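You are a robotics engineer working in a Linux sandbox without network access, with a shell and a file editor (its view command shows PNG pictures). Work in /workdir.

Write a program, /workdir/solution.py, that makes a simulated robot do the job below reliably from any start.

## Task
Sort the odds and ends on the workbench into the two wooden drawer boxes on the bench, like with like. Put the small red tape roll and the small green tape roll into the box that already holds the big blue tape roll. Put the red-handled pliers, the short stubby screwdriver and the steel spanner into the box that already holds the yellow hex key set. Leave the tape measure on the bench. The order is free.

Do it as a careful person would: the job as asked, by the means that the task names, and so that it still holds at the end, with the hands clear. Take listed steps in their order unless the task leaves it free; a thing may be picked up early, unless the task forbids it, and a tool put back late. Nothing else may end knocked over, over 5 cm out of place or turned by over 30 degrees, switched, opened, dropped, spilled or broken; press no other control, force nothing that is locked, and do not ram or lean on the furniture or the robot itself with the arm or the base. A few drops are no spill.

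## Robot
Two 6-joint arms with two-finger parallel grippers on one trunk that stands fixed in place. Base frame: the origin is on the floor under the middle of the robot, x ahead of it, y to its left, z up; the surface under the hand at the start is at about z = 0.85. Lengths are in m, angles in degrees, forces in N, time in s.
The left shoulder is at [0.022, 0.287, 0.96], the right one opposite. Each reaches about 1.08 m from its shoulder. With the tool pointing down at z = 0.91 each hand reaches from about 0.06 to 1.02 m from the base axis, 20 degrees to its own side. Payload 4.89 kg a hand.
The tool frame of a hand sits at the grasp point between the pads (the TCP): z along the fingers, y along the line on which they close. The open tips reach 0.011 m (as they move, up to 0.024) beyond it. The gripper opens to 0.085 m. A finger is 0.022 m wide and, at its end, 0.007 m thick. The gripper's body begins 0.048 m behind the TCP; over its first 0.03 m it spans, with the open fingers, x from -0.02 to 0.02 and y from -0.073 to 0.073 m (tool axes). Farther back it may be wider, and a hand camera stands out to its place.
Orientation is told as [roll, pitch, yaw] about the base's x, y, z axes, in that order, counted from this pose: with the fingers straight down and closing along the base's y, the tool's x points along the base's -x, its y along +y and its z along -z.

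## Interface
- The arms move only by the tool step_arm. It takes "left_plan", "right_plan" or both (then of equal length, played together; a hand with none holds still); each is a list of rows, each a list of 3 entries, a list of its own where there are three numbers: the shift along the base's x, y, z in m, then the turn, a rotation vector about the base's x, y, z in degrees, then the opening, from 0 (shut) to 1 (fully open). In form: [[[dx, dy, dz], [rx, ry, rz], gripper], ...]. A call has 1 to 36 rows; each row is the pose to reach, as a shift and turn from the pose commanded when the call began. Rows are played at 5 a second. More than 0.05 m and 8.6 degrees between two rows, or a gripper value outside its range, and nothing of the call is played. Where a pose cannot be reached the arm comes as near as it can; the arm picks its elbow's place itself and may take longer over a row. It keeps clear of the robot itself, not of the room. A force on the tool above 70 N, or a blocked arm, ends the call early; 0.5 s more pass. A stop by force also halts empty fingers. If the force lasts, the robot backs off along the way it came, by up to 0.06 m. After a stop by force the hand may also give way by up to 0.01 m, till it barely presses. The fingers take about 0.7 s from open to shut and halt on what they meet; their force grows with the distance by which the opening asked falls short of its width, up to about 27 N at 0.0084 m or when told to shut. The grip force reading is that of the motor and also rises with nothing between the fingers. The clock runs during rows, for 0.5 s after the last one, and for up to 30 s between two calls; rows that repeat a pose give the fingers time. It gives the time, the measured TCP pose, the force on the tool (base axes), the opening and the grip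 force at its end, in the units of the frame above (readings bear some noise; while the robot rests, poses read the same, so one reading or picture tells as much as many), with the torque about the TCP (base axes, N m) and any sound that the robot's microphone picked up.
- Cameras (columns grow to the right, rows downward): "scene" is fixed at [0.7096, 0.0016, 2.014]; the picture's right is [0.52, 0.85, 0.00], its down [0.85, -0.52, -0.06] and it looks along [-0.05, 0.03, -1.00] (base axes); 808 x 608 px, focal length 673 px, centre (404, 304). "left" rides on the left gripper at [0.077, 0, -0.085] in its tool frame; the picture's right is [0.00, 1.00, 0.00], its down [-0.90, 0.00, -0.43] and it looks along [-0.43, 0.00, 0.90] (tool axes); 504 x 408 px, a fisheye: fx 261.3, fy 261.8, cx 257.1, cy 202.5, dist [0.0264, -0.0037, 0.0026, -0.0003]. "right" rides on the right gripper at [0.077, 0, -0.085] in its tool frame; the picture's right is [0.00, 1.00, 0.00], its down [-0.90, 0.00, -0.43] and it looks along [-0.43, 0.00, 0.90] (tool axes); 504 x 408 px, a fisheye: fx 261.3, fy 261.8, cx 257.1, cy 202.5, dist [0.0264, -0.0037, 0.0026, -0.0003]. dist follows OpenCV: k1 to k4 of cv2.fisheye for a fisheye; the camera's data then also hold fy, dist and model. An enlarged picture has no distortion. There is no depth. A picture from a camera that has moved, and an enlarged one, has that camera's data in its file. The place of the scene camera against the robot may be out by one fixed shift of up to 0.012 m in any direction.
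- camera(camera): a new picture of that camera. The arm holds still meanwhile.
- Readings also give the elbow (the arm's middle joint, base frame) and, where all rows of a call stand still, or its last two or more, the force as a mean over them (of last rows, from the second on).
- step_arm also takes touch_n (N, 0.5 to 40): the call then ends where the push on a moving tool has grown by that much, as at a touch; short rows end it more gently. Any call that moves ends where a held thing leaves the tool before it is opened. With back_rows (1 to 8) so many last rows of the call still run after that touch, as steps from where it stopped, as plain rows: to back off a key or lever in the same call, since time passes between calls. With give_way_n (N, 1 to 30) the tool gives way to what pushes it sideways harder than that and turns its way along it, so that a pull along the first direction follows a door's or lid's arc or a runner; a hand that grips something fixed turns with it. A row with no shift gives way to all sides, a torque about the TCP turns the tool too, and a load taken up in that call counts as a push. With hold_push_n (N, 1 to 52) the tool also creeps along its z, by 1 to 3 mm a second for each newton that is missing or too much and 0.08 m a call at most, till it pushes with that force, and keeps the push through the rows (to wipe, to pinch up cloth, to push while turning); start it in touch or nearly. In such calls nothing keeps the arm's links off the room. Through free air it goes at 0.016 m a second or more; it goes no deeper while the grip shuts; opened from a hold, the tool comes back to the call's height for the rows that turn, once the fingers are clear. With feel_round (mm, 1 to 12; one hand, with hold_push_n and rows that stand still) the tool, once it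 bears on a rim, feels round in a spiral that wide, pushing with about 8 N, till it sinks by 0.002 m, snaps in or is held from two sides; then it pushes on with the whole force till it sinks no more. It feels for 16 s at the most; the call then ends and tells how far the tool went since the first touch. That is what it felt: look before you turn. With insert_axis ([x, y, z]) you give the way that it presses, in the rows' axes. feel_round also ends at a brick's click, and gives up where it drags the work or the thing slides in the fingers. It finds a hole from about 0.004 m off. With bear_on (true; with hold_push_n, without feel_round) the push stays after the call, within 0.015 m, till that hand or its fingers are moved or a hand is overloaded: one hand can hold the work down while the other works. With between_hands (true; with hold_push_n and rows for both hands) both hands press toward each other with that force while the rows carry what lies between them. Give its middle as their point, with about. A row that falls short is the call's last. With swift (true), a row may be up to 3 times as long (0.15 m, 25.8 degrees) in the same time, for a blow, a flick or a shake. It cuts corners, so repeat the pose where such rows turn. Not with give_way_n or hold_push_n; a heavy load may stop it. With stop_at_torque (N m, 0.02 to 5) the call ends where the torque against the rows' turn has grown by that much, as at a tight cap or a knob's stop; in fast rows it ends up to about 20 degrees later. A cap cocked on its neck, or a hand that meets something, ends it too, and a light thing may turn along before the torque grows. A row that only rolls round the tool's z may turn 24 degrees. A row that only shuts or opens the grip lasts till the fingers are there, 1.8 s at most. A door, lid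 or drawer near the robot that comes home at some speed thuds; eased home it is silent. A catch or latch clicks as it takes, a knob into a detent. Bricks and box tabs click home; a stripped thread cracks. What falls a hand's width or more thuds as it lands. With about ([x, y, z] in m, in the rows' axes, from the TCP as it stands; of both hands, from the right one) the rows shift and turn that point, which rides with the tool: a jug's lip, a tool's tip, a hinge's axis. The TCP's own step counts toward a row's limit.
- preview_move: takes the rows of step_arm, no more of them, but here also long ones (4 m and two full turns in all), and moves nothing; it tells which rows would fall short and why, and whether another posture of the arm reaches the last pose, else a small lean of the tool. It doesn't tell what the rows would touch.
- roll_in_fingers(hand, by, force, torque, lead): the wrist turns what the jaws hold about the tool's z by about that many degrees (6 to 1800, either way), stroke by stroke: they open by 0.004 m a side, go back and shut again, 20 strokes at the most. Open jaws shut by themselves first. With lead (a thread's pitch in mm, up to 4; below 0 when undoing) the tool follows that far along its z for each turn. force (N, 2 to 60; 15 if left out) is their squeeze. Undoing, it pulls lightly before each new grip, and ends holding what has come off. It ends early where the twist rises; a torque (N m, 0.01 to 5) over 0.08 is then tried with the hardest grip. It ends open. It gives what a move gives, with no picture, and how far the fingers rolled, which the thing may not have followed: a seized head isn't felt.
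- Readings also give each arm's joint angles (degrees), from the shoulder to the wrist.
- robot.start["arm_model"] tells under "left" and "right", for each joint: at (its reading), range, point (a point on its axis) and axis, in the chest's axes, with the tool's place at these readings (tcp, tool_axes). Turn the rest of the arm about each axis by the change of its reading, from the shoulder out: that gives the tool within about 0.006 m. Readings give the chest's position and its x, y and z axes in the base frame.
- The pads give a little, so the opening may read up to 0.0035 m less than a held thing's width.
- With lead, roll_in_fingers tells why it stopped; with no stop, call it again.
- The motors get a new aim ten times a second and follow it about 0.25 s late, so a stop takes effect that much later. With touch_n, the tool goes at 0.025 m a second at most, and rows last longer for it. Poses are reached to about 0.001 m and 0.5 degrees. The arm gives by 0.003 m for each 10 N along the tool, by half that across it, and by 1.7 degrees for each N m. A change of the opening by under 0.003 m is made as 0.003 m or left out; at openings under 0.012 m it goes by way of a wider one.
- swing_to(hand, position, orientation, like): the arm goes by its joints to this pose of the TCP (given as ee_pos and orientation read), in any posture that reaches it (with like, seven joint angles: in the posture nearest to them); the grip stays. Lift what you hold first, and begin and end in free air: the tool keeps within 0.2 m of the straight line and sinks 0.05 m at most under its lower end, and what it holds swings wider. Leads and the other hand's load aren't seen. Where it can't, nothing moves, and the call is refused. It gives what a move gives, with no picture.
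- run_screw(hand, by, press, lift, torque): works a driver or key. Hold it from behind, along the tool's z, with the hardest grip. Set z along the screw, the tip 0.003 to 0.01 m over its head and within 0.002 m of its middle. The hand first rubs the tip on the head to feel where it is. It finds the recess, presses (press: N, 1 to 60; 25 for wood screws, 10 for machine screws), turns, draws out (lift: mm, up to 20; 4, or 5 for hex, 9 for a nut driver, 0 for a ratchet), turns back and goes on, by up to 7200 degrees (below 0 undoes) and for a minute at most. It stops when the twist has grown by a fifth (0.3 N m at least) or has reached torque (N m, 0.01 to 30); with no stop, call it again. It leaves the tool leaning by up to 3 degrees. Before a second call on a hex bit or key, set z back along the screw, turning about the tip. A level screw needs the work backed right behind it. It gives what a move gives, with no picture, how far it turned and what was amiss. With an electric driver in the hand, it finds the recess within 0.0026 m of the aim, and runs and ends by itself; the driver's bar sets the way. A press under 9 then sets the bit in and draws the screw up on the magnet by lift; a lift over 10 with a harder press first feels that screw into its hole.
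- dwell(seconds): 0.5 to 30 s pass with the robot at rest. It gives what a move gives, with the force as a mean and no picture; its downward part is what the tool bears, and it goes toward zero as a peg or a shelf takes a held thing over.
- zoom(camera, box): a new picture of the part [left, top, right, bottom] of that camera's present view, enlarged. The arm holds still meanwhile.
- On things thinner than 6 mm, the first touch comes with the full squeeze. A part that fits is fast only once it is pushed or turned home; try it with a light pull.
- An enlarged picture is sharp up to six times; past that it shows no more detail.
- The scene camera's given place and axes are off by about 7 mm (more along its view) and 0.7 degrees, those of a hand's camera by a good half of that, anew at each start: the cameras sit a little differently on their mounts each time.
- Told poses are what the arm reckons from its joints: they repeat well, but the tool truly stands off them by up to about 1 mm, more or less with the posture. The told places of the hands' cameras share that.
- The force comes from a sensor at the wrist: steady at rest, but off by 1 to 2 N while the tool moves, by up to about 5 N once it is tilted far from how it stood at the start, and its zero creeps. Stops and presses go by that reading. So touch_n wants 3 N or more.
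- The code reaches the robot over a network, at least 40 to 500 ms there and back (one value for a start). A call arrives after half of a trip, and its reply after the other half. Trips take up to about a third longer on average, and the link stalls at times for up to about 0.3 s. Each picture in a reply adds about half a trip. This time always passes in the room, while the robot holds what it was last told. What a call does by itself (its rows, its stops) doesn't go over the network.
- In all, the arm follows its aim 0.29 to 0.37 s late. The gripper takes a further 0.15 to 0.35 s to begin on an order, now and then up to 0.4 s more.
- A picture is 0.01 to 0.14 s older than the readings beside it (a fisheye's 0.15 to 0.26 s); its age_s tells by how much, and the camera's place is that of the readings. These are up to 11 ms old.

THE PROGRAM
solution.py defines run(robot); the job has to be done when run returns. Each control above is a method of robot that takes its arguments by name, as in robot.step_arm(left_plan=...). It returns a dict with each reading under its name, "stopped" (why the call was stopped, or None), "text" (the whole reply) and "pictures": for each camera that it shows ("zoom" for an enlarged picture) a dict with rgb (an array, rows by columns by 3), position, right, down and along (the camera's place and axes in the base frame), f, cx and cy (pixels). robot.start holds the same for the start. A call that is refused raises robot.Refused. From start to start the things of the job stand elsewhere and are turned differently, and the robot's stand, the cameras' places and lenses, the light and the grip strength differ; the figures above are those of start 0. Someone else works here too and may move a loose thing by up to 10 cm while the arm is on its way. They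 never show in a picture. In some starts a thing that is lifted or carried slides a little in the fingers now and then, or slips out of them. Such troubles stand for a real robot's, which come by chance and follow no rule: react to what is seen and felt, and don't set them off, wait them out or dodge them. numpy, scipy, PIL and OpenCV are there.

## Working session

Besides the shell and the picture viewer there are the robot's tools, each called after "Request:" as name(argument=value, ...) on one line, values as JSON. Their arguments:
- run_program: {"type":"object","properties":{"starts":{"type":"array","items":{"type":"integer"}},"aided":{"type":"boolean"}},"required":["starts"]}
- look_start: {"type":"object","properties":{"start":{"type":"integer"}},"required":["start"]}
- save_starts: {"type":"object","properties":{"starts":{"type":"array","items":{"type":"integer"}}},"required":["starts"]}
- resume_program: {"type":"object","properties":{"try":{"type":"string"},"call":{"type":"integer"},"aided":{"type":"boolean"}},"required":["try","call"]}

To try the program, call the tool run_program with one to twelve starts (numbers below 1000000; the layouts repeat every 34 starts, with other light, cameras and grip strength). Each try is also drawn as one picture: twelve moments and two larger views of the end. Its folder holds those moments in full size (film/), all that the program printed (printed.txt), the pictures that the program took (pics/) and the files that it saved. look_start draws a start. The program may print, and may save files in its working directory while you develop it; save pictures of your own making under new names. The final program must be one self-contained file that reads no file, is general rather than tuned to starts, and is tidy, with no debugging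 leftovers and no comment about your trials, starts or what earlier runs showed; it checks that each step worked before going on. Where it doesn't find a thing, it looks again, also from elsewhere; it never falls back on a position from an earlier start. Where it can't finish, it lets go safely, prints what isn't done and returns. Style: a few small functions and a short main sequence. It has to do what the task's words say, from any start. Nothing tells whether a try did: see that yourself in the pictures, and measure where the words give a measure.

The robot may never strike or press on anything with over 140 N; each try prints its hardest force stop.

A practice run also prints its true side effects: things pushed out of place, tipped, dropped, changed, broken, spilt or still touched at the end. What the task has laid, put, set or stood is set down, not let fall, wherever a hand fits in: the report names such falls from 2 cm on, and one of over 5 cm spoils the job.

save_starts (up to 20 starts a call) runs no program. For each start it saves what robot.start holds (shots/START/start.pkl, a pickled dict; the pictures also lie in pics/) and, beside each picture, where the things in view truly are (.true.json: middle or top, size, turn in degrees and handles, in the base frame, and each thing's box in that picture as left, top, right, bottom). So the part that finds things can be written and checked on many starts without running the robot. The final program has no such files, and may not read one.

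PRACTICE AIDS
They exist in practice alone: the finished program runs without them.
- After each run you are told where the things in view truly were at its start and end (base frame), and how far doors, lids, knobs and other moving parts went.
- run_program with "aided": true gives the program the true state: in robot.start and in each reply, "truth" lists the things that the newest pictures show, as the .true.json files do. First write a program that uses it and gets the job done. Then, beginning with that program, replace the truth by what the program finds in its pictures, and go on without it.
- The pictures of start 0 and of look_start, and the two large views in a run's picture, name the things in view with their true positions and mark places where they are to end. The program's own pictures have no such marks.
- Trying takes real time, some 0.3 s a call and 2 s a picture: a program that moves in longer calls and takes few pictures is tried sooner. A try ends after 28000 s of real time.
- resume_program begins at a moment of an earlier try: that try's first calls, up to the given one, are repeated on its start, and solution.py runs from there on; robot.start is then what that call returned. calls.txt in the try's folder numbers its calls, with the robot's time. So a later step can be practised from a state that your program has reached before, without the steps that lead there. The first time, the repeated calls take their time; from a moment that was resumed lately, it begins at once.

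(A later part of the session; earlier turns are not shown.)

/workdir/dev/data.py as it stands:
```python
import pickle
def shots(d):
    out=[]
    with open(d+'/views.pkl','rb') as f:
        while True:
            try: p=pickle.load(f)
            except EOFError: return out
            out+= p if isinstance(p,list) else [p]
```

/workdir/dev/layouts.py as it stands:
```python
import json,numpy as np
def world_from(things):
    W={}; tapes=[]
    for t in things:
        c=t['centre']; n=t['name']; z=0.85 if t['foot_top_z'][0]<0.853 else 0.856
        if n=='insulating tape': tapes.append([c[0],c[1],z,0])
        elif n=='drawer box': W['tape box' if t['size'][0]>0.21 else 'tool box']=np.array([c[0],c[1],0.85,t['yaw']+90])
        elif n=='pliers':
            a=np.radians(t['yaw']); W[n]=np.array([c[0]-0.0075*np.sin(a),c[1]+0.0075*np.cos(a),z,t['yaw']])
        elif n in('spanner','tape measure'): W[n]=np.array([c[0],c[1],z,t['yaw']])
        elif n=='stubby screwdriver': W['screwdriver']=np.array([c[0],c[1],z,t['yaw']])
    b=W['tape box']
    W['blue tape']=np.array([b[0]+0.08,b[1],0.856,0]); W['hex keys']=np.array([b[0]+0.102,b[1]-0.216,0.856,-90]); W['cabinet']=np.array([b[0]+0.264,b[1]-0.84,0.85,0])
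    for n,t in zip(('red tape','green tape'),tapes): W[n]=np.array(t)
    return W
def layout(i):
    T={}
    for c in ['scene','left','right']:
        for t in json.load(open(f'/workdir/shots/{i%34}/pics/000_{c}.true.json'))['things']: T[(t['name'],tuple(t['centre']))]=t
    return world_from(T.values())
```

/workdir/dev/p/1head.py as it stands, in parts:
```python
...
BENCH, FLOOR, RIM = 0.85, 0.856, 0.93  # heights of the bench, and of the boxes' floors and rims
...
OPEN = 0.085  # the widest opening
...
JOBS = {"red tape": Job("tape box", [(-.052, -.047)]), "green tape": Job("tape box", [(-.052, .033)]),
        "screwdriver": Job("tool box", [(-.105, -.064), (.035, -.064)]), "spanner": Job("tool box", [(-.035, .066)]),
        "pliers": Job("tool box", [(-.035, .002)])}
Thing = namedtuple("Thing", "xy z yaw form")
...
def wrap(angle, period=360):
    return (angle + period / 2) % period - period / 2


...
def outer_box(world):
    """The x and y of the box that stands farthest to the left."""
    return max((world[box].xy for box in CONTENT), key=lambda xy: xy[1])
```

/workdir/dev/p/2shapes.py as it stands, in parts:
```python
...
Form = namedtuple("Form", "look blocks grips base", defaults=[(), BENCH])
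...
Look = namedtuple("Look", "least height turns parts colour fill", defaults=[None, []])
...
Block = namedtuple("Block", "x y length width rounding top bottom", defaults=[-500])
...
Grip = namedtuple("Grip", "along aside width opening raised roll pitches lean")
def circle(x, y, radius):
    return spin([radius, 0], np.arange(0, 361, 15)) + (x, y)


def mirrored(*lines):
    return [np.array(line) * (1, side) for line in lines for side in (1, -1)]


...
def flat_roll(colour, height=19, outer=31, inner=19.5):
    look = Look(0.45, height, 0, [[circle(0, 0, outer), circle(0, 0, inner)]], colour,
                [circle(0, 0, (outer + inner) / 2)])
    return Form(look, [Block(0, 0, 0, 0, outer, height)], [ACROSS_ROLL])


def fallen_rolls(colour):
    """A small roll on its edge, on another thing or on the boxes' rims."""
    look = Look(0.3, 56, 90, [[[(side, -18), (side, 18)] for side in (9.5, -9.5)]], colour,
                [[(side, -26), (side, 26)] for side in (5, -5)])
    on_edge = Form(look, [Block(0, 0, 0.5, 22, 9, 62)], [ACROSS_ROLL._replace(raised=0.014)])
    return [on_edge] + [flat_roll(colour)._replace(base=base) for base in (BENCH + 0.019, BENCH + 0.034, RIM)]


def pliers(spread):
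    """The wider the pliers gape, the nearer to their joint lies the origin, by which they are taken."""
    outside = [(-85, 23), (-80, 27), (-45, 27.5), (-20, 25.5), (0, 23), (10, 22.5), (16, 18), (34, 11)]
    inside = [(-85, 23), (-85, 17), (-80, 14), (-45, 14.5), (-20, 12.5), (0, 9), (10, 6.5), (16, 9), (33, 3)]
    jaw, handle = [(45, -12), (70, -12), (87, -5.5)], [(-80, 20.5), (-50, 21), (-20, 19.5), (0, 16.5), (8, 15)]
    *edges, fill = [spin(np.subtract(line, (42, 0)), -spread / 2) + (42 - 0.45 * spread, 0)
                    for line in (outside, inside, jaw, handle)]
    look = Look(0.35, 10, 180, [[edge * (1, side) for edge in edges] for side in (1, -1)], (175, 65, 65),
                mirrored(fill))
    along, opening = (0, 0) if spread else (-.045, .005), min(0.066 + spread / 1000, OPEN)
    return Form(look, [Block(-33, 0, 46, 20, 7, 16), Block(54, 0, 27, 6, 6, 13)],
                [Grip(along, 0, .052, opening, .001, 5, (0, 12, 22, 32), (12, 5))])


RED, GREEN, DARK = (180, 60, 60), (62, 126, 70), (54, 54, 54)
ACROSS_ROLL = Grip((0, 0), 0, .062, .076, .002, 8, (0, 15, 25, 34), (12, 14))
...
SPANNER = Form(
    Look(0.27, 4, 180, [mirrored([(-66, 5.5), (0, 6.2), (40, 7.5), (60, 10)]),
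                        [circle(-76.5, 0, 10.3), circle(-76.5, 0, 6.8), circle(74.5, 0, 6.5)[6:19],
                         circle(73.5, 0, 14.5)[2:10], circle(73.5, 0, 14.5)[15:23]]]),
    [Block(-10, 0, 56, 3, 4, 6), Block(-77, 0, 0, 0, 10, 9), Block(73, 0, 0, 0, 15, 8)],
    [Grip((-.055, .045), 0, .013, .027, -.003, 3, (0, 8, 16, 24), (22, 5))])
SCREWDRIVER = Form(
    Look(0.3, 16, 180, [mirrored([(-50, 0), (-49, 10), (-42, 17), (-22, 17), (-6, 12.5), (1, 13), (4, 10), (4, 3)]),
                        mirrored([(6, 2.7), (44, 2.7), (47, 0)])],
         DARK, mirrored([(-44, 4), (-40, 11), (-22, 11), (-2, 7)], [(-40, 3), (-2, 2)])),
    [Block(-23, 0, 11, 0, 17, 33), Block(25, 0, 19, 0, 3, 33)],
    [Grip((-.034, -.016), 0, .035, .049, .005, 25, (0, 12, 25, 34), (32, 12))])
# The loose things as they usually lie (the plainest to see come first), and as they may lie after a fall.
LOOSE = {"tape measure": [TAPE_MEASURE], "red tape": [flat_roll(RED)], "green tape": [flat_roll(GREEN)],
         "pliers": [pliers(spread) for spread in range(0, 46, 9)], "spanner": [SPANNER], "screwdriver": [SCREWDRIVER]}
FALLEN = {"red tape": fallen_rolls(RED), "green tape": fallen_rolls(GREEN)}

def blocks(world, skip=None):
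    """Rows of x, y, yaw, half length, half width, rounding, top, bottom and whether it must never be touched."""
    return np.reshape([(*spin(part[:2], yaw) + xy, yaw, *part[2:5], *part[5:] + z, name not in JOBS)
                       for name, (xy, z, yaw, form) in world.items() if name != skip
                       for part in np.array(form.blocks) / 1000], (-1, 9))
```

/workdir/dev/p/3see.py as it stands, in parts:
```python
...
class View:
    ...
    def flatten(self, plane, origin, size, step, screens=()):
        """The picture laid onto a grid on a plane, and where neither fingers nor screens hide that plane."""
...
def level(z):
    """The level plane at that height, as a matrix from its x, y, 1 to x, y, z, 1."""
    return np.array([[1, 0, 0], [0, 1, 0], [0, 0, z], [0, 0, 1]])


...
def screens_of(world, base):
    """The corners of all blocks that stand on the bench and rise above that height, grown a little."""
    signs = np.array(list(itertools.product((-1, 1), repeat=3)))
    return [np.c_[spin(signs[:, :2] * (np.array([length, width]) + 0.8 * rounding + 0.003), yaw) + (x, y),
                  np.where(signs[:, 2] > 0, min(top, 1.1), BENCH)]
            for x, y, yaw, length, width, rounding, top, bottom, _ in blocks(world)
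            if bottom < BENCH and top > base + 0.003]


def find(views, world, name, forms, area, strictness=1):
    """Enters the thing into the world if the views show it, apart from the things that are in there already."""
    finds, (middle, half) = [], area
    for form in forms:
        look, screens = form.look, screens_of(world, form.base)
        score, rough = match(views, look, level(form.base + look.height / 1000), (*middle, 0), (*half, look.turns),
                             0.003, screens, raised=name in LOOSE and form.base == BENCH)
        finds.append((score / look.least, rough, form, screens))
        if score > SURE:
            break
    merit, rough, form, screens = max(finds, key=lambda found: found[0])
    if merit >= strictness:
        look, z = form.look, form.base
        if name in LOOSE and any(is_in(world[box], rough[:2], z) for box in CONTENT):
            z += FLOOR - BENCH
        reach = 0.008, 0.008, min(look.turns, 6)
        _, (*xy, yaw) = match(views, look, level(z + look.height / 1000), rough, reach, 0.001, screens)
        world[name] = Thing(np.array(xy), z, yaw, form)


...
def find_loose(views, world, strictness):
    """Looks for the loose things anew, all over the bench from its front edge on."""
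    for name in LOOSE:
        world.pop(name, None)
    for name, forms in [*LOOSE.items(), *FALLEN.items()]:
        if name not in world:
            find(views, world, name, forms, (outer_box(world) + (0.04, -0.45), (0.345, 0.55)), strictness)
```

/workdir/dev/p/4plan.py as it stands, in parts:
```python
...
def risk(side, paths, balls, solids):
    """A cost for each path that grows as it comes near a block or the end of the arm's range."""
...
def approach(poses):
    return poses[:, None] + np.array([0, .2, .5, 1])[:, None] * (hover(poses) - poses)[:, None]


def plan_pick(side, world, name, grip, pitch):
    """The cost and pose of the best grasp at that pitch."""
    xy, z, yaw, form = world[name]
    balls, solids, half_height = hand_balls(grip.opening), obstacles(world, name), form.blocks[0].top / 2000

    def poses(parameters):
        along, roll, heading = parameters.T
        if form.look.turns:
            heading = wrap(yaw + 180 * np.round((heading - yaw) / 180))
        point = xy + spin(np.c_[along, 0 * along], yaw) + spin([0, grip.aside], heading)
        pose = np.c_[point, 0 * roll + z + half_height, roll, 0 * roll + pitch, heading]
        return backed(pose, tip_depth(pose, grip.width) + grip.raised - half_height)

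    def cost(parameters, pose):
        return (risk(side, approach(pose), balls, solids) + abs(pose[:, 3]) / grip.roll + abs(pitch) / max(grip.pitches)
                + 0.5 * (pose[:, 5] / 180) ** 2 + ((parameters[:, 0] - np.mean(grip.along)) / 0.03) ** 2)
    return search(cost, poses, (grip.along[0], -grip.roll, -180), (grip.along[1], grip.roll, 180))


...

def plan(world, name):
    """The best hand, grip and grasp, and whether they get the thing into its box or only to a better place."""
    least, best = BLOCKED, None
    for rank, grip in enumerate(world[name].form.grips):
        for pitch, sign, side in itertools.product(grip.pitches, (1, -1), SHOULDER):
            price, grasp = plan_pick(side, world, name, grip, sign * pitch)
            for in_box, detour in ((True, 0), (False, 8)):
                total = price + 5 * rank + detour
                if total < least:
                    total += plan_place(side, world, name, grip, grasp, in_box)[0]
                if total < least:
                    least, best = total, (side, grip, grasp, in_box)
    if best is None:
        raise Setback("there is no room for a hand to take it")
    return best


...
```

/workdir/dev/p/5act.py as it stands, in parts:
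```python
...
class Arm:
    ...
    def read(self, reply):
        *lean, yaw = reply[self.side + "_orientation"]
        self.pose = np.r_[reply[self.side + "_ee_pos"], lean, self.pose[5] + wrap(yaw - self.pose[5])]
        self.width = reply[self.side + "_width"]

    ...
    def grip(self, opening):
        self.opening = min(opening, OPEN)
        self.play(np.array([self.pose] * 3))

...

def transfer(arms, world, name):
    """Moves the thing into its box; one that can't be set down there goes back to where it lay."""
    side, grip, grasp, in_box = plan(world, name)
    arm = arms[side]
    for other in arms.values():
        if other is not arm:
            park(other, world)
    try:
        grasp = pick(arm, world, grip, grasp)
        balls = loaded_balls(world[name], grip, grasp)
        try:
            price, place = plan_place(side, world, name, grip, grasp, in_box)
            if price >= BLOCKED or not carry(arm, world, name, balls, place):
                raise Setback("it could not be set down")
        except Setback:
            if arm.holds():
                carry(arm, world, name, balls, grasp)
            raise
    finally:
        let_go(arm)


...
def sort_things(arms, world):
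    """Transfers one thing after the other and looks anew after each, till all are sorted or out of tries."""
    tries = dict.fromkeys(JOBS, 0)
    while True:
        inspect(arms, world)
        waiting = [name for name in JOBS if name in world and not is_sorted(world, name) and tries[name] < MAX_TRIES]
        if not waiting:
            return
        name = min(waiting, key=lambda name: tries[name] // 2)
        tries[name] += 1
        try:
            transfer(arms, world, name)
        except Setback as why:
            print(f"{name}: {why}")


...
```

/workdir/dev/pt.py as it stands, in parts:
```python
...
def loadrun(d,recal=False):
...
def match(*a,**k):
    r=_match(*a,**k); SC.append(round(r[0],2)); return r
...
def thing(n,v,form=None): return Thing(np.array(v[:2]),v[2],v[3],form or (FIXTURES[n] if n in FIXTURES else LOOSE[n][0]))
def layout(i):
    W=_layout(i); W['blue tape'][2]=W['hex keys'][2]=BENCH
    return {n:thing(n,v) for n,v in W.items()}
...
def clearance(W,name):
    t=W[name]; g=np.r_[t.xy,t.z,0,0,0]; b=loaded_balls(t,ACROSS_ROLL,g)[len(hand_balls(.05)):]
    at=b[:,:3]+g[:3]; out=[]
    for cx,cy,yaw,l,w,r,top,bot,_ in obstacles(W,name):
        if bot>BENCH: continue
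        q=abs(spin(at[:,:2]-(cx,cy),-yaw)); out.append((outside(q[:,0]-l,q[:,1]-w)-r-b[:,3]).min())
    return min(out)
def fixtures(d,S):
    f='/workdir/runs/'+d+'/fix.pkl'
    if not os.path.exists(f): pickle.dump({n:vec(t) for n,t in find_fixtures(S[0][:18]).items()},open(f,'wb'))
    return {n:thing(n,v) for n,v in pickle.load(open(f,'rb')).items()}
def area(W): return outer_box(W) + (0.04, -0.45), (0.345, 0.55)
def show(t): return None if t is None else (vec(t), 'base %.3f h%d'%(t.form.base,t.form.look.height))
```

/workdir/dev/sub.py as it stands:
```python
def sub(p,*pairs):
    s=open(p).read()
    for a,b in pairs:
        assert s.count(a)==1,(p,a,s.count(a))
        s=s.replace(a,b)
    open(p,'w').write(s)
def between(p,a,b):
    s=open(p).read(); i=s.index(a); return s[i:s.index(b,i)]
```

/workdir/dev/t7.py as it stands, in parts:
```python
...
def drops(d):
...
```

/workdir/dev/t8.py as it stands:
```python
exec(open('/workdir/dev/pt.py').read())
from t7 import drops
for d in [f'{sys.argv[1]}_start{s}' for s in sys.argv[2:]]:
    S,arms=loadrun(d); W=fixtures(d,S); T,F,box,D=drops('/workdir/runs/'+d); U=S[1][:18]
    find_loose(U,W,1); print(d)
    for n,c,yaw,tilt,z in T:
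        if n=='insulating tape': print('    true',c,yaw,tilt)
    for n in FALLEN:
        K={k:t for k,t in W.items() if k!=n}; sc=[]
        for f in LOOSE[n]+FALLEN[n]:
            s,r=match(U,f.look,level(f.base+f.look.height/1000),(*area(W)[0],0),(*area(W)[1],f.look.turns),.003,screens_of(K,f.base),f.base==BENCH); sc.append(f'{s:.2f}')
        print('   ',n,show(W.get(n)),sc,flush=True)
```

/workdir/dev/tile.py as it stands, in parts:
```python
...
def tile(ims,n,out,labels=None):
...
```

```bash
cd /workdir/dev; python - <<'E'
from sub import *
p='p/2shapes.py'
sub(p,(between(p,'def fallen_rolls','def pliers'),'''def fallen_rolls(colour):
    """A small roll on its edge, on top of another thing or on the boxes' rims."""
    look = Look(0.3, 56, 90, [[[(side, -18), (side, 18)] for side in (9.5, -9.5)]], colour,
                [[(side, -26), (side, 26)] for side in (5, -5)])
    return [Form(look, [Block(0, 0, 0.5, 22, 9, 62)], [ACROSS_ROLL._replace(opening=OPEN, raised=0.014)]),
            flat_roll(colour)._replace(base=BENCH + 0.026, grips=[ACROSS_ROLL._replace(raised=-0.022)]),
            flat_roll(colour)._replace(base=RIM)]


'''),
('Look(0.27, 4, 180,','Look(0.27, 5.5, 180,'),
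(between(p,'SCREWDRIVER = ','# The loose'),'''SCREWDRIVER = Form(
    Look(0.27, 12, 180, [mirrored([(-47, 0), (-46, 10), (-41, 16.5), (-25, 17.5), (-8, 15), (1, 14), (4, 10), (4, 3)]),
                         mirrored([(6, 2.7), (38, 2.7)])],
         DARK, mirrored([(-43, 4), (-40, 11), (-22, 11), (-2, 7)], [(-40, 3), (-2, 2)])),
    [Block(-23, 0, 11, 0, 17, 33), Block(25, 0, 19, 0, 3, 33)],
    [Grip((-.034, -.016), 0, .035, .049, .005, 25, (0, 12, 25, 34), (32, 12))])
UPRIGHT_SCREWDRIVER = Form(Look(0.4, 50, 0, [[circle(0, 0, 14)]], DARK, [circle(0, 0, 10)]),
                           [Block(0, 0, 0, 0, 18, 52)], [Grip((0, 0), 0, .032, .06, .032, 8, (0, 12), (12, 12))])
'''),
('"green tape": fallen_rolls(GREEN)}','"green tape": fallen_rolls(GREEN), "screwdriver": [UPRIGHT_SCREWDRIVER]}'))
E
cat > t13.py <<'E'
exec(open('/workdir/dev/ev.py').read())
d='012_start43'; S,arms=loadrun(d); U=S[1][:18]; W=fixtures(d,S); find_loose(U,W,1); print(show(W.get('screwdriver'))); W.pop('screwdriver',0); so=screens_of(W,BENCH); xy=np.array([.621,.088]); ims=[]
for v in U:
    rgb,seen=v.flatten(level(.89),xy-.06,(150,150),.0008,so)
    if seen[60:90,60:90].mean()>.3: ims.append((rgb*(0.4+0.6*seen[...,None])).astype('u1')[...,::-1])
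tile(ims,8,'a.png')
for h,r in ((25,17.5),(32,17),(40,16),(50,14)):
    look=Look(0.4, h, 0, [[circle(0, 0, r)]], DARK, [circle(0, 0, 10)])
    print(h,match(U,look,level(BENCH+h/1000),(*xy,0),(.02,.02,0),.003,so,True),match(U,look,level(BENCH+h/1000),(*area(W)[0],0),(*area(W)[1],0),.003,screens_of({**W,'s':Thing(xy,BENCH,0,UPRIGHT_SCREWDRIVER)},BENCH),True))
E
python t13.py
```

```text
(array([0.624, 0.087, 0.85 , 0.   ]), 'base 0.850 h50')
25 (0.4643997347778808, (np.float64(0.624), np.float64(0.088), np.float64(0.0))) (0.10003173332073759, (np.float64(0.637), np.float64(0.35900000000000004), np.float64(0.0)))
32 (0.44973937010488513, (np.float64(0.624), np.float64(0.08499999999999999), np.float64(0.0))) (0.10750080156859143, (np.float64(0.613), np.float64(0.36200000000000004), np.float64(0.0)))
40 (0.4711371039690176, (np.float64(0.624), np.float64(0.08499999999999999), np.float64(0.0))) (0.12769236646715557, (np.float64(0.625), np.float64(0.35900000000000004), np.float64(0.0)))
50 (0.5415487313872855, (np.float64(0.624), np.float64(0.088), np.float64(0.0))) (0.14073775327601937, (np.float64(0.622), np.float64(0.35900000000000004), np.float64(0.0)))
```

```bash
cd /workdir/dev; python - <<'E'
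from sub import *
p='p/2shapes.py'
sub(p,('''def fallen_rolls(colour):''','''def heaped(form, height):
    """The form when it rests on another thing; the fingers still reach down as far as they can."""
    grips = [grip._replace(raised=grip.raised - height) for grip in form.grips]
    return Form(form.look._replace(least=1.2 * form.look.least), form.blocks, grips, BENCH + height)


def fallen_rolls(colour):'''),
('''    return [Form(look, [Block(0, 0, 0.5, 22, 9, 62)], [ACROSS_ROLL._replace(opening=OPEN, raised=0.014)]),
            flat_roll(colour)._replace(base=BENCH + 0.026, grips=[ACROSS_ROLL._replace(raised=-0.022)]),
            flat_roll(colour)._replace(base=RIM)]
''','''    on_edge = Form(look, [Block(0, 0, 0.5, 22, 9, 62)], [ACROSS_ROLL._replace(opening=OPEN, raised=0.014)])
    return [on_edge, heaped(flat_roll(colour), 0.025), flat_roll(colour)._replace(base=RIM)]
'''),
('"green tape": fallen_rolls(GREEN), "screwdriver": [UPRIGHT_SCREWDRIVER]}','''"green tape": fallen_rolls(GREEN),
          "pliers": [heaped(pliers(0), 0.012)], "spanner": [heaped(SPANNER, 0.012)],
          "screwdriver": [heaped(SCREWDRIVER, 0.012), UPRIGHT_SCREWDRIVER]}'''))
p='p/3see.py'
sub(p,('''    """The corners of all blocks that stand on the bench and rise above that height, grown a little."""''','''    """The corners, grown a little, of the blocks on the bench on which no thing at that height can lie."""'''),
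('''bottom, _ in blocks(world)
            if bottom < BENCH and top > base + 0.003]''','''bottom, fixed in blocks(world)
            if bottom < BENCH and (base == BENCH or fixed and top > base + 0.01)]'''))
p='p/4plan.py'
sub(p,('def plan_pick(side, world, name, grip, pitch):\n    """The cost and pose of the best grasp at that pitch."""','def plan_pick(side, world, name, grip, pitch, tried):\n    """The cost and pose of the best grasp at that pitch, if possible unlike those that were tried."""'),
('''        return (risk(side, approach(pose), balls, solids) + abs(pose[:, 3]) / grip.roll + abs(pitch) / max(grip.pitches)
                + 0.5''','''        again = sum(np.exp(-((pose - old)[:, :2] ** 2).sum(1) / 0.012 ** 2 - (wrap(pose[:, 5] - old[5], 180) / 25) ** 2)
                    for old in tried)
        return (risk(side, approach(pose), balls, solids) + abs(pose[:, 3]) / grip.roll + abs(pitch) / max(grip.pitches)
                + 3 * again + 0.5'''),
('def plan(world, name):','def plan(world, name, tried):'),('grip, sign * pitch)','grip, sign * pitch, tried)'))
p='p/5act.py'
sub(p,('def transfer(arms, world, name):','def transfer(arms, world, name, tried):'),
('''plan(world, name)
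    arm = arms[side]
''','''plan(world, name, tried)
    tried.append(grasp)
    arm = arms[side]
'''),
('tries = dict.fromkeys(JOBS, 0)','tries, grasps = dict.fromkeys(JOBS, 0), []'),('transfer(arms, world, name)\n','transfer(arms, world, name, grasps)\n'))
E
cat > t13.py <<'E'
exec(open('/workdir/dev/ev.py').read())
for d in [f'{sys.argv[1]}_start{s}' for s in sys.argv[2:]]:
    S,arms=loadrun(d); U=S[1][:18]; W=fixtures(d,S); find_loose(U,W,1); T=drops('/workdir/runs/'+d)[0]; print(d)
    for n in ('pliers','spanner','screwdriver'):
        K={k:t for k,t in W.items() if k!=n}; sc=[]; t=[t for t in T if n in t[0]][0]
        for f in LOOSE[n][:1]+FALLEN[n]:
            a=(U,f.look,level(f.base+f.look.height/1000),(*area(W)[0],0),(*area(W)[1],f.look.turns),.003)
            s,r=match(*a,screens_of(K,f.base),f.base==BENCH); o,_=match(*a,screens_of(K,f.base)+screens_of({n:thing(n,[*t[1][:2],BENCH,t[2]])},BENCH),f.base==BENCH)
            sc.append(f'{s:.2f}/{o:.2f} e{np.hypot(*(r[:2]-t[1][:2]))*1e3:.0f}')
        print('   ',n,t[1],t[3],show(W.get(n)),sc,flush=True)
E
python t13.py 012 34 37 38 > o1.txt 2>&1 & python t13.py 012 42 43 53 > o2.txt 2>&1; wait; cat o1.txt o2.txt
```

```text
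012_start34
    pliers [ 0.655 -0.041  0.858] 1 (array([  0.651,  -0.049,   0.85 , 157.644]), 'base 0.850 h10') ['0.51/0.10 e9', '0.39/0.22 e11']
    spanner [ 0.753 -0.014  0.854] 1 (array([  0.754,  -0.015,   0.85 , -20.621]), 'base 0.850 h5') ['0.44/0.06 e1', '0.35/0.31 e3']
    screwdriver [ 0.706 -0.05   0.877] 101 (array([  1.17 ,   0.421,   0.862, 164.625]), 'base 0.862 h12') ['0.12/0.12 e118', '0.48/0.48 e660', '0.12/0.12 e263']
012_start37
    pliers [ 0.601 -0.15   0.866] 7 (array([ 0.596, -0.145,  0.85 , 46.763]), 'base 0.850 h10') ['0.58/0.07 e7', '0.61/0.18 e9']
    spanner [ 0.716 -0.182  0.864] 8 (array([   1.046,    0.33 ,    0.862, -180.   ]), 'base 0.862 h5') ['0.27/0.08 e4', '0.33/0.33 e608']
    screwdriver [ 0.617 -0.204  0.866] 0 (array([ 0.618, -0.204,  0.85 , 46.5  ]), 'base 0.850 h12') ['0.48/0.25 e1', '0.49/0.49 e728', '0.34/0.17 e33']
012_start38
    pliers [ 0.682 -0.246  0.867] 8 (array([ 0.683, -0.24 ,  0.85 ,  7.153]), 'base 0.850 h10') ['0.55/0.08 e7', '0.58/0.24 e7']
    spanner [ 0.76  -0.052  0.854] 1 (array([   0.762,   -0.051,    0.85 , -174.897]), 'base 0.850 h5') ['0.51/0.08 e4', '0.39/0.31 e8']
    screwdriver [0.566 0.134 0.864] 78 (array([  0.57 ,   0.137,   0.85 , 132.375]), 'base 0.850 h12') ['0.60/0.12 e6', '0.56/0.48 e4', '0.29/0.18 e18']
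012_start42
    pliers [ 0.637 -0.031  0.871] 33 None ['0.29/0.04 e6', '0.40/0.20 e6']
    spanner [ 0.795 -0.209  0.854] 1 (array([  0.796,  -0.21 ,   0.85 , -50.655]), 'base 0.850 h5') ['0.47/0.25 e1', '0.33/0.33 e658']
    screwdriver [ 0.662 -0.158  0.866] 0 (array([ 0.663, -0.157,  0.85 , 57.75 ]), 'base 0.850 h12') ['0.43/0.31 e1', '0.46/0.43 e4', '0.28/0.22 e27']
012_start43
    pliers [ 0.731 -0.136  0.858] 1 (array([ 0.728, -0.129,  0.85 , 33.559]), 'base 0.850 h10') ['0.63/0.09 e7', '0.57/0.27 e14']
    spanner [0.796 0.036 0.86 ] 1 (array([ 0.797,  0.036,  0.856, 18.621]), 'base 0.850 h5') ['0.54/0.07 e3', '0.48/0.28 e3']
    screwdriver [0.621 0.088 0.897] 97 (array([  1.14 ,   0.373,   0.862, 164.625]), 'base 0.862 h12') ['0.17/0.07 e25', '0.48/0.48 e593', '0.53/0.14 e4']
012_start53
    pliers [ 0.51  -0.365  0.858] 1 (array([ 0.503, -0.366,  0.85 , 91.525]), 'base 0.850 h10') ['0.70/0.10 e8', '0.54/0.19 e8']
    spanner [ 0.715 -0.091  0.854] 1 (array([   0.714,   -0.092,    0.85 , -113.724]), 'base 0.850 h5') ['0.43/0.09 e1', '0.36/0.35 e6']
    screwdriver [0.691 0.116 0.872] 0 (array([ 0.693,  0.117,  0.856, 97.125]), 'base 0.850 h12') ['0.53/0.15 e6', '0.59/0.48 e2', '0.37/0.17 e25']
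```

```bash
cd /workdir/dev; python - <<'E'
from sub import *
sub('p/3see.py',('form.base == BENCH)','form.base < RIM)'),('(outer_box(world) + (0.04, -0.45), (0.345, 0.55))','(outer_box(world) - (0.04, 0.45), (0.265, 0.55))'))
sub('pt.py',('outer_box(W) + (0.04, -0.45), (0.345, 0.55)','outer_box(W) - (0.04, 0.45), (0.265, 0.55)'))
E
sed -i 's/f.base==BENCH/f.base<RIM/g' t13.py t8.py
python t13.py 012 34 37 38 > o1.txt 2>&1 & python t13.py 012 42 43 53 > o2.txt 2>&1; wait; cat o1.txt o2.txt
```

```text
012_start34
    pliers [ 0.655 -0.041  0.858] 1 (array([  0.651,  -0.049,   0.85 , 157.644]), 'base 0.850 h10') ['0.30/0.09 e9', '0.38/0.14 e10']
    spanner [ 0.753 -0.014  0.854] 1 (array([  0.754,  -0.015,   0.85 , -20.621]), 'base 0.850 h5') ['0.44/0.07 e1', '0.33/0.25 e5']
    screwdriver [ 0.706 -0.05   0.877] 101 (array([  0.655,  -0.05 ,   0.862, 153.   ]), 'base 0.862 h12') ['0.12/0.12 e118', '0.41/0.30 e54', '0.12/0.12 e262']
012_start37
    pliers [ 0.601 -0.15   0.866] 7 (array([ 0.6  , -0.142,  0.85 , 45.763]), 'base 0.850 h10') ['0.62/0.08 e7', '0.57/0.10 e8']
    spanner [ 0.716 -0.182  0.864] 8 None ['0.25/0.10 e24', '0.31/0.27 e4']
    screwdriver [ 0.617 -0.204  0.866] 0 (array([ 0.618, -0.204,  0.85 , 46.5  ]), 'base 0.850 h12') ['0.48/0.36 e2', '0.41/0.40 e6', '0.37/0.17 e32']
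012_start38
    pliers [ 0.682 -0.246  0.867] 8 (array([ 0.683, -0.24 ,  0.85 ,  7.153]), 'base 0.850 h10') ['0.56/0.08 e7', '0.58/0.16 e7']
    spanner [ 0.76  -0.052  0.854] 1 (array([   0.762,   -0.051,    0.85 , -174.897]), 'base 0.850 h5') ['0.50/0.08 e5', '0.39/0.29 e7']
    screwdriver [0.566 0.134 0.864] 78 (array([  0.57 ,   0.137,   0.85 , 132.375]), 'base 0.850 h12') ['0.61/0.12 e4', '0.57/0.33 e2', '0.29/0.19 e19']
012_start42
    pliers [ 0.637 -0.031  0.871] 33 None ['0.28/0.04 e7', '0.40/0.10 e7']
    spanner [ 0.795 -0.209  0.854] 1 (array([  0.796,  -0.21 ,   0.85 , -50.655]), 'base 0.850 h5') ['0.47/0.25 e2', '0.23/0.23 e200']
    screwdriver [ 0.662 -0.158  0.866] 0 (array([ 0.663, -0.157,  0.85 , 57.75 ]), 'base 0.850 h12') ['0.43/0.31 e4', '0.36/0.30 e4', '0.28/0.23 e26']
012_start43
    pliers [ 0.731 -0.136  0.858] 1 (array([ 0.728, -0.129,  0.85 , 33.559]), 'base 0.850 h10') ['0.62/0.09 e7', '0.44/0.18 e13']
    spanner [0.796 0.036 0.86 ] 1 (array([ 0.797,  0.036,  0.856, 18.621]), 'base 0.850 h5') ['0.54/0.05 e4', '0.47/0.19 e2']
    screwdriver [0.621 0.088 0.897] 97 (array([0.624, 0.087, 0.85 , 0.   ]), 'base 0.850 h50') ['0.17/0.08 e33', '0.42/0.42 e317', '0.54/0.15 e3']
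012_start53
    pliers [ 0.51  -0.365  0.858] 1 (array([ 0.503, -0.366,  0.85 , 91.525]), 'base 0.850 h10') ['0.70/0.09 e7', '0.51/0.16 e10']
    spanner [ 0.715 -0.091  0.854] 1 (array([   0.714,   -0.092,    0.85 , -113.724]), 'base 0.850 h5') ['0.43/0.11 e1', '0.25/0.25 e342']
    screwdriver [0.691 0.116 0.872] 0 (array([ 0.693,  0.117,  0.856, 97.125]), 'base 0.850 h12') ['0.53/0.18 e6', '0.52/0.32 e2', '0.37/0.18 e25']
```

```bash
cd /workdir/dev; python - <<'E'
from sub import *
p='p/2shapes.py'
sub(p,(between(p,'def heaped','def fallen_rolls'),''),
('''    return [on_edge, heaped(flat_roll(colour), 0.025), flat_roll(colour)._replace(base=RIM)]
''','''    heaped = flat_roll(colour)._replace(base=BENCH + 0.025, grips=[ACROSS_ROLL._replace(raised=-0.022)])
    return [on_edge, heaped, flat_roll(colour)._replace(base=RIM)]
'''),
('''
          "pliers": [heaped(pliers(0), 0.012)], "spanner": [heaped(SPANNER, 0.012)],
          "screwdriver": [heaped(SCREWDRIVER, 0.012), UPRIGHT_SCREWDRIVER]}''',' "screwdriver": [UPRIGHT_SCREWDRIVER]}'))
sub('p/3see.py',('''    """The corners, grown a little, of the blocks on the bench on which no thing at that height can lie."""''','''    """The corners, grown a little, of the blocks that stand on the bench and rise well above that height."""'''),
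('''bottom, fixed in blocks(world)
            if bottom < BENCH and (base == BENCH or fixed and top > base + 0.01)]''','''bottom, _ in blocks(world)
            if bottom < BENCH and top - base > (base - BENCH) / 2]'''))
E
cat > stat2.py <<'E'
exec(open('/workdir/dev/pt.py').read())
rng=np.random.default_rng(int(sys.argv[1])); F=fallen_rolls(RED)
for k in range(int(sys.argv[2])):
    i=rng.integers(20); W=layout(i); b=W['tool box']; kind=['flat','edge','rim','front'][k%4]
    while True:
        if kind=='flat': p=np.clip(rng.uniform(-1,1,2)*(.15,.075),(-.122,-.056),(.122,.056)); t=Thing(b.xy+p,FLOOR,0,flat_roll(RED))
        elif kind=='edge': p=rng.uniform(-1,1,2)*(.14,.077); t=Thing(b.xy+p,FLOOR,rng.choice([0,90,rng.uniform(-90,90)]),F[0])
        elif kind=='rim': p=np.array([rng.uniform(-.16,.03),rng.uniform(.092,.124)]); t=Thing(b.xy+p,RIM,0,F[2])
        else: p=np.array([-.162-.0105,rng.uniform(-.08,.3)]); t=Thing(b.xy+p,BENCH,0,F[0])
        W['red tape']=t
        if p[0]<.06 and (kind=='rim' or clearance(W,'red tape')>-.0005): break
    try: side,g,grasp,inb=plan(W,'red tape',[]); r=(side,g.width,grasp.round(3),inb)
    except Setback: r='BLOCKED'
    print(kind,i,p,round(t.yaw),r,flush=True)
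E
python stat2.py 1 32 > o1.txt 2>&1 & python stat2.py 2 32 > o2.txt 2>&1; wait; sort o1.txt o2.txt | sed 's/array//; s/  */ /g'
```

```text
edge 10 [ 0.007 -0.076] 90 BLOCKED
edge 10 [-0.025 0.008] -85 ('left', 0.062, ([ 0.758, 0.085, 0.891, 0. , 15. , -85.039]), True)
edge 11 [-0.071 0.041] 90 ('left', 0.062, ([ 0.713, 0.167, 0.895, -6.717, 15. , -90. ]), True)
edge 15 [-0.072 -0.037] -77 ('right', 0.062, ([ 0.712, 0.041, 0.893, -7.963, 0. , -76.826]), True)
edge 16 [-0.086 -0.064] 64 BLOCKED
edge 18 [-0.11 -0.061] 90 BLOCKED
edge 18 [0.037 0.072] 90 ('left', 0.062, ([ 0.821, 0.148, 0.893, -3.392, 15. , -90. ]), True)
edge 18 [0.047 0.062] 90 ('left', 0.062, ([ 0.829, 0.138, 0.896, 8. , 15. , -90. ]), True)
edge 3 [ 0.008 -0.006] 0 ('right', 0.062, ([ 0.741, 0.072, 0.892, -5.988, 0. , 0. ]), True)
edge 3 [-0.108 -0.074] 90 BLOCKED
edge 5 [-0.015 0.047] 58 ('left', 0.062, ([ 0.818, 0.122, 0.896, 8. , -15. , 58.326]), True)
edge 5 [-0.114 0.015] 41 BLOCKED
edge 5 [-0.129 0.031] 0 BLOCKED
edge 7 [-0.083 -0.037] 90 ('left', 0.062, ([ 0.701, 0.094, 0.896, 8. , 15. , 90. ]), True)
edge 7 [-0.09 -0.016] 90 BLOCKED
edge 8 [-0.061 -0.044] 25 BLOCKED
flat 11 [-0.122 0.026] 0 ('left', 0.062, ([ 0.668, 0.149, 0.884, 8. , 25. , -17.073]), True)
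flat 12 [ 0.007 -0.043] 0 ('left', 0.062, ([ 0.791, 0.089, 0.879, 0.001, 15. , 72.485]), True)
flat 12 [ 0.013 -0.046] 0 ('left', 0.062, ([ 0.795, 0.086, 0.879, 0.015, 15. , 106.134]), True)
flat 12 [-0.122 0.049] 0 BLOCKED
flat 13 [-0.02 0.025] 0 ('right', 0.062, ([ 0.713, 0.053, 0.876, -0.005, 0. , -65.775]), True)
flat 13 [-0.087 0.009] 0 ('right', 0.062, ([ 0.646, 0.037, 0.879, 4.143, 0. , 35.365]), True)
flat 14 [-0.115 0.019] 0 ('right', 0.062, ([ 0.625, 0.141, 0.884, 8. , 25. , -17.081]), True)
flat 15 [-0.014 -0.055] 0 ('left', 0.062, ([ 0.769, 0.027, 0.879, 0.006, 15. , 87.5 ]), True)
flat 16 [-0.06 0.047] 0 ('left', 0.062, ([ 0.723, 0.172, 0.879, -0.011, 15. , -76.371]), True)
flat 18 [-0.009 0.029] 0 ('right', 0.062, ([ 0.776, 0.104, 0.879, 0.025, 15. , -69.376]), True)
flat 19 [-0.096 0.016] 0 ('left', 0.062, ([ 0.64 , 0.142, 0.879, 0.007, 15. , -35.644]), True)
flat 2 [ 0.036 -0.017] 0 ('left', 0.062, ([ 0.766, 0.115, 0.883, -6.284, -15. , -25.392]), True)
flat 2 [-0.055 0.029] 0 ('left', 0.062, ([ 0.68 , 0.154, 0.879, 0.001, 15. , -57.247]), True)
flat 5 [0.044 0.033] 0 ('left', 0.062, ([ 0.867, 0.103, 0.884, -8. , 34. , -153.42 ]), True)
flat 6 [0.003 0.002] 0 ('right', 0.062, ([ 0.787, 0.076, 0.879, 0.03 , 15. , -67.612]), True)
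flat 9 [-0.023 0.049] 0 ('left', 0.062, ([ 0.811, 0.124, 0.879, 0.004, 15. , -79.331]), True)
front 11 [-0.173 0.049] 0 BLOCKED
front 12 [-0.173 0.006] 0 BLOCKED
front 12 [-0.173 0.019] 0 BLOCKED
front 12 [-0.173 -0.077] 0 ('left', 0.062, ([ 0.606, 0.049, 0.89 , 8. , -25. , 0. ]), True)
front 15 [-0.173 -0.047] 0 BLOCKED
front 16 [-0.173 0.081] 0 BLOCKED
front 16 [-0.173 -0.017] 0 BLOCKED
front 16 [-0.173 -0.063] 0 BLOCKED
front 17 [-0.173 -0.005] 0 BLOCKED
front 4 [-0.173 0.028] 0 BLOCKED
front 4 [-0.173 -0.023] 0 BLOCKED
front 5 [-0.173 0.025] 0 BLOCKED
front 5 [-0.173 -0.031] 0 BLOCKED
front 7 [-0.173 0.041] 0 BLOCKED
front 7 [-0.173 0.05 ] 0 BLOCKED
front 9 [-0.173 0.035] 0 BLOCKED
rim 1 [-0.068 0.123] 0 ('right', 0.062, ([ 0.665, 0.153, 0.955, -7.62 , 0. , 0.922]), True)
rim 1 [-0.074 0.108] 0 ('right', 0.062, ([0.659, 0.136, 0.95 , 0.002, 0. , 1.144]), True)
rim 10 [-0.009 0.105] 0 ('left', 0.062, ([ 0.777, 0.183, 0.953, 0. , 15. , -0.954]), True)
rim 15 [-0.058 0.103] 0 ('right', 0.062, ([ 0.725, 0.179, 0.954, 6.374, 0. , -17.87 ]), True)
rim 16 [0.023 0.097] 0 ('left', 0.062, ([ 0.81 , 0.225, 0.953, 0.003, 15. , 10.027]), True)
rim 17 [-0.015 0.114] 0 ('left', 0.062, ([ 0.822, 0.193, 0.954, -2.622, 15. , 6.026]), True)
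rim 17 [-0.031 0.119] 0 ('left', 0.062, ([ 0.807, 0.198, 0.956, -5.223, 15. , -11.359]), True)
rim 17 [-0.148 0.118] 0 ('left', 0.062, ([ 0.69 , 0.195, 0.957, -7.698, 15. , -46.352]), True)
rim 17 [0.007 0.107] 0 ('left', 0.062, ([ 0.836, 0.184, 0.953, 0.003, 15. , -162.055]), True)
rim 19 [-0.076 0.102] 0 ('left', 0.062, ([ 0.66 , 0.23 , 0.953, 0.001, 15. , -0.353]), True)
rim 3 [-0.15 0.101] 0 ('right', 0.062, ([ 0.581, 0.178, 0.955, 8. , 0. , -65.42 ]), True)
rim 4 [-0.15 0.123] 0 ('left', 0.062, ([ 0.685, 0.198, 0.953, -0.009, 15. , -58.341]), True)
rim 5 [-0.001 0.104] 0 ('left', 0.062, ([ 0.828, 0.181, 0.953, -0.007, 15. , -164.203]), True)
rim 5 [-0.08 0.095] 0 ('left', 0.062, ([ 0.756, 0.174, 0.953, 0.003, 15. , 10.418]), True)
rim 7 [-0.124 0.103] 0 ('left', 0.062, ([ 0.662, 0.231, 0.953, -0.002, 15. , -1.999]), True)
rim 9 [0.002 0.111] 0 ('left', 0.062, ([ 0.832, 0.188, 0.953, 0.004, 15. , -164.682]), True)
```

```bash
cd /workdir/dev; python - <<'E'
from sub import *
p='p/2shapes.py'
sub(p,('''    on_edge = Form(look, [Block(0, 0, 0.5, 22, 9, 62)], [ACROSS_ROLL._replace(opening=OPEN, raised=0.014)])
''','''    grip = Grip((-.008, .008), 0, .062, OPEN, .014, 25, (0, 15, 25, 34), (25, 14))
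    on_edge = Form(look, [Block(0, 0, 0.5, 22, 9, 62)], [grip])
'''))
E
cat > stat3.py <<'E'
exec(open('/workdir/dev/pt.py').read())
rng=np.random.default_rng(int(sys.argv[1]))
for k in range(int(sys.argv[2])):
    i=rng.integers(20); W=layout(i); b=W['tool box']; n=['screwdriver','spanner','pliers'][k%3]
    for m in list(JOBS)[:list(JOBS).index(n)]: W.pop(m)
    while True:
        p=np.array([rng.uniform(-.2,0),rng.uniform(-.19,-.1)]); W[n]=t=Thing(b.xy+p,BENCH,rng.normal(0,25)+rng.choice([0,180]),LOOSE[n][0])
        if clearance(W,n)>0: break
    try: side,g,grasp,inb=plan(W,n,[]); r=(side,grasp[3:].round(0),inb)
    except Setback: r='BLOCKED'
    print(n,'%.3f'%(-p[1]-.102),'%.3f'%p[0],round(wrap(t.yaw)),'clear %.3f'%clearance(W,n),r,flush=True)
E
python stat3.py 1 24 > o1.txt 2>&1 & python stat3.py 2 24 > o2.txt 2>&1; wait; sort o1.txt o2.txt | sed 's/array//; s/  */ /g'
```

```text
pliers 0.032 -0.085 178 clear 0.003 BLOCKED
pliers 0.032 -0.177 -9 clear 0.004 ('left', ([ 0., 0., -9.]), True)
pliers 0.034 -0.048 172 clear 0.005 BLOCKED
pliers 0.035 -0.106 1 clear 0.006 BLOCKED
pliers 0.037 -0.158 169 clear 0.007 BLOCKED
pliers 0.039 -0.161 169 clear 0.010 BLOCKED
pliers 0.049 -0.028 6 clear 0.020 BLOCKED
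pliers 0.049 -0.069 22 clear 0.008 ('left', ([ -5., 22., -158.]), True)
pliers 0.050 -0.125 12 clear 0.019 ('left', ([ 0., -22., 12.]), True)
pliers 0.051 -0.047 161 clear 0.011 ('right', ([ 5., 0., -19.]), True)
pliers 0.052 -0.173 -20 clear 0.026 ('right', ([ 0., -12., -20.]), True)
pliers 0.059 -0.045 -160 clear 0.007 ('left', ([ -5., 22., -160.]), True)
pliers 0.059 -0.125 -168 clear 0.016 ('left', ([ -5., 32., -168.]), True)
pliers 0.074 -0.007 31 clear 0.023 ('left', ([-0., 0., 31.]), True)
pliers 0.075 -0.049 -165 clear 0.028 ('right', ([ 2., -12., 15.]), True)
pliers 0.083 -0.178 28 clear 0.031 ('left', ([ 0., 0., 28.]), True)
screwdriver 0.006 -0.199 -23 clear 0.016 ('left', ([ 0., 0., -23.]), True)
screwdriver 0.022 -0.080 172 clear 0.006 BLOCKED
screwdriver 0.026 -0.155 -171 clear 0.002 BLOCKED
screwdriver 0.034 -0.164 -46 clear 0.008 ('left', ([ 25., -34., -46.]), True)
screwdriver 0.035 -0.115 6 clear 0.018 ('left', ([ -25., 12., -174.]), True)
screwdriver 0.043 -0.034 166 clear 0.028 ('right', ([ 23., 12., -14.]), True)
screwdriver 0.047 -0.163 156 clear 0.033 ('right', ([-12., -12., 156.]), True)
screwdriver 0.048 -0.127 64 clear 0.003 ('left', ([-0., 0., 64.]), True)
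screwdriver 0.057 -0.038 -170 clear 0.035 ('left', ([ -18., 12., -170.]), True)
screwdriver 0.063 -0.050 32 clear 0.036 ('left', ([ 0., 0., 32.]), True)
screwdriver 0.071 -0.043 -162 clear 0.043 ('left', ([ -7., 12., -162.]), True)
screwdriver 0.075 -0.010 147 clear 0.035 ('left', ([ 0., -12., -33.]), True)
screwdriver 0.078 -0.061 -38 clear 0.040 ('left', ([ 7., 0., -38.]), True)
screwdriver 0.084 -0.017 167 clear 0.070 ('left', ([ -2., 0., -13.]), True)
screwdriver 0.084 -0.136 -176 clear 0.060 ('left', ([0., 0., 4.]), True)
screwdriver 0.087 -0.121 174 clear 0.070 ('left', ([ 0., 0., -6.]), True)
spanner 0.019 -0.151 139 clear 0.005 ('right', ([ 2., 8., -41.]), True)
spanner 0.023 -0.008 176 clear 0.001 BLOCKED
spanner 0.030 -0.188 -31 clear 0.032 ('right', ([ -0., -8., -31.]), True)
spanner 0.031 -0.179 1 clear 0.013 ('right', ([0., 0., 1.]), True)
spanner 0.046 -0.025 172 clear 0.019 BLOCKED
spanner 0.046 -0.148 9 clear 0.019 ('left', ([ 0., -8., 9.]), True)
spanner 0.047 -0.060 4 clear 0.027 BLOCKED
spanner 0.051 -0.071 176 clear 0.029 BLOCKED
spanner 0.057 -0.163 5 clear 0.034 ('right', ([0., 0., 5.]), True)
spanner 0.061 -0.197 177 clear 0.054 ('right', ([ 0., 0., -3.]), True)
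spanner 0.062 -0.159 159 clear 0.051 ('right', ([ 1., 8., -21.]), True)
spanner 0.066 -0.001 -3 clear 0.051 ('left', ([ 3., 0., -3.]), True)
spanner 0.079 -0.033 142 clear 0.017 ('right', ([ 0., 0., -38.]), True)
spanner 0.080 -0.077 -179 clear 0.064 ('right', ([0., 0., 1.]), True)
spanner 0.086 -0.090 -179 clear 0.069 ('right', ([-0., 0., 1.]), True)
spanner 0.087 -0.095 169 clear 0.056 ('right', ([ -0., 0., -11.]), True)
```

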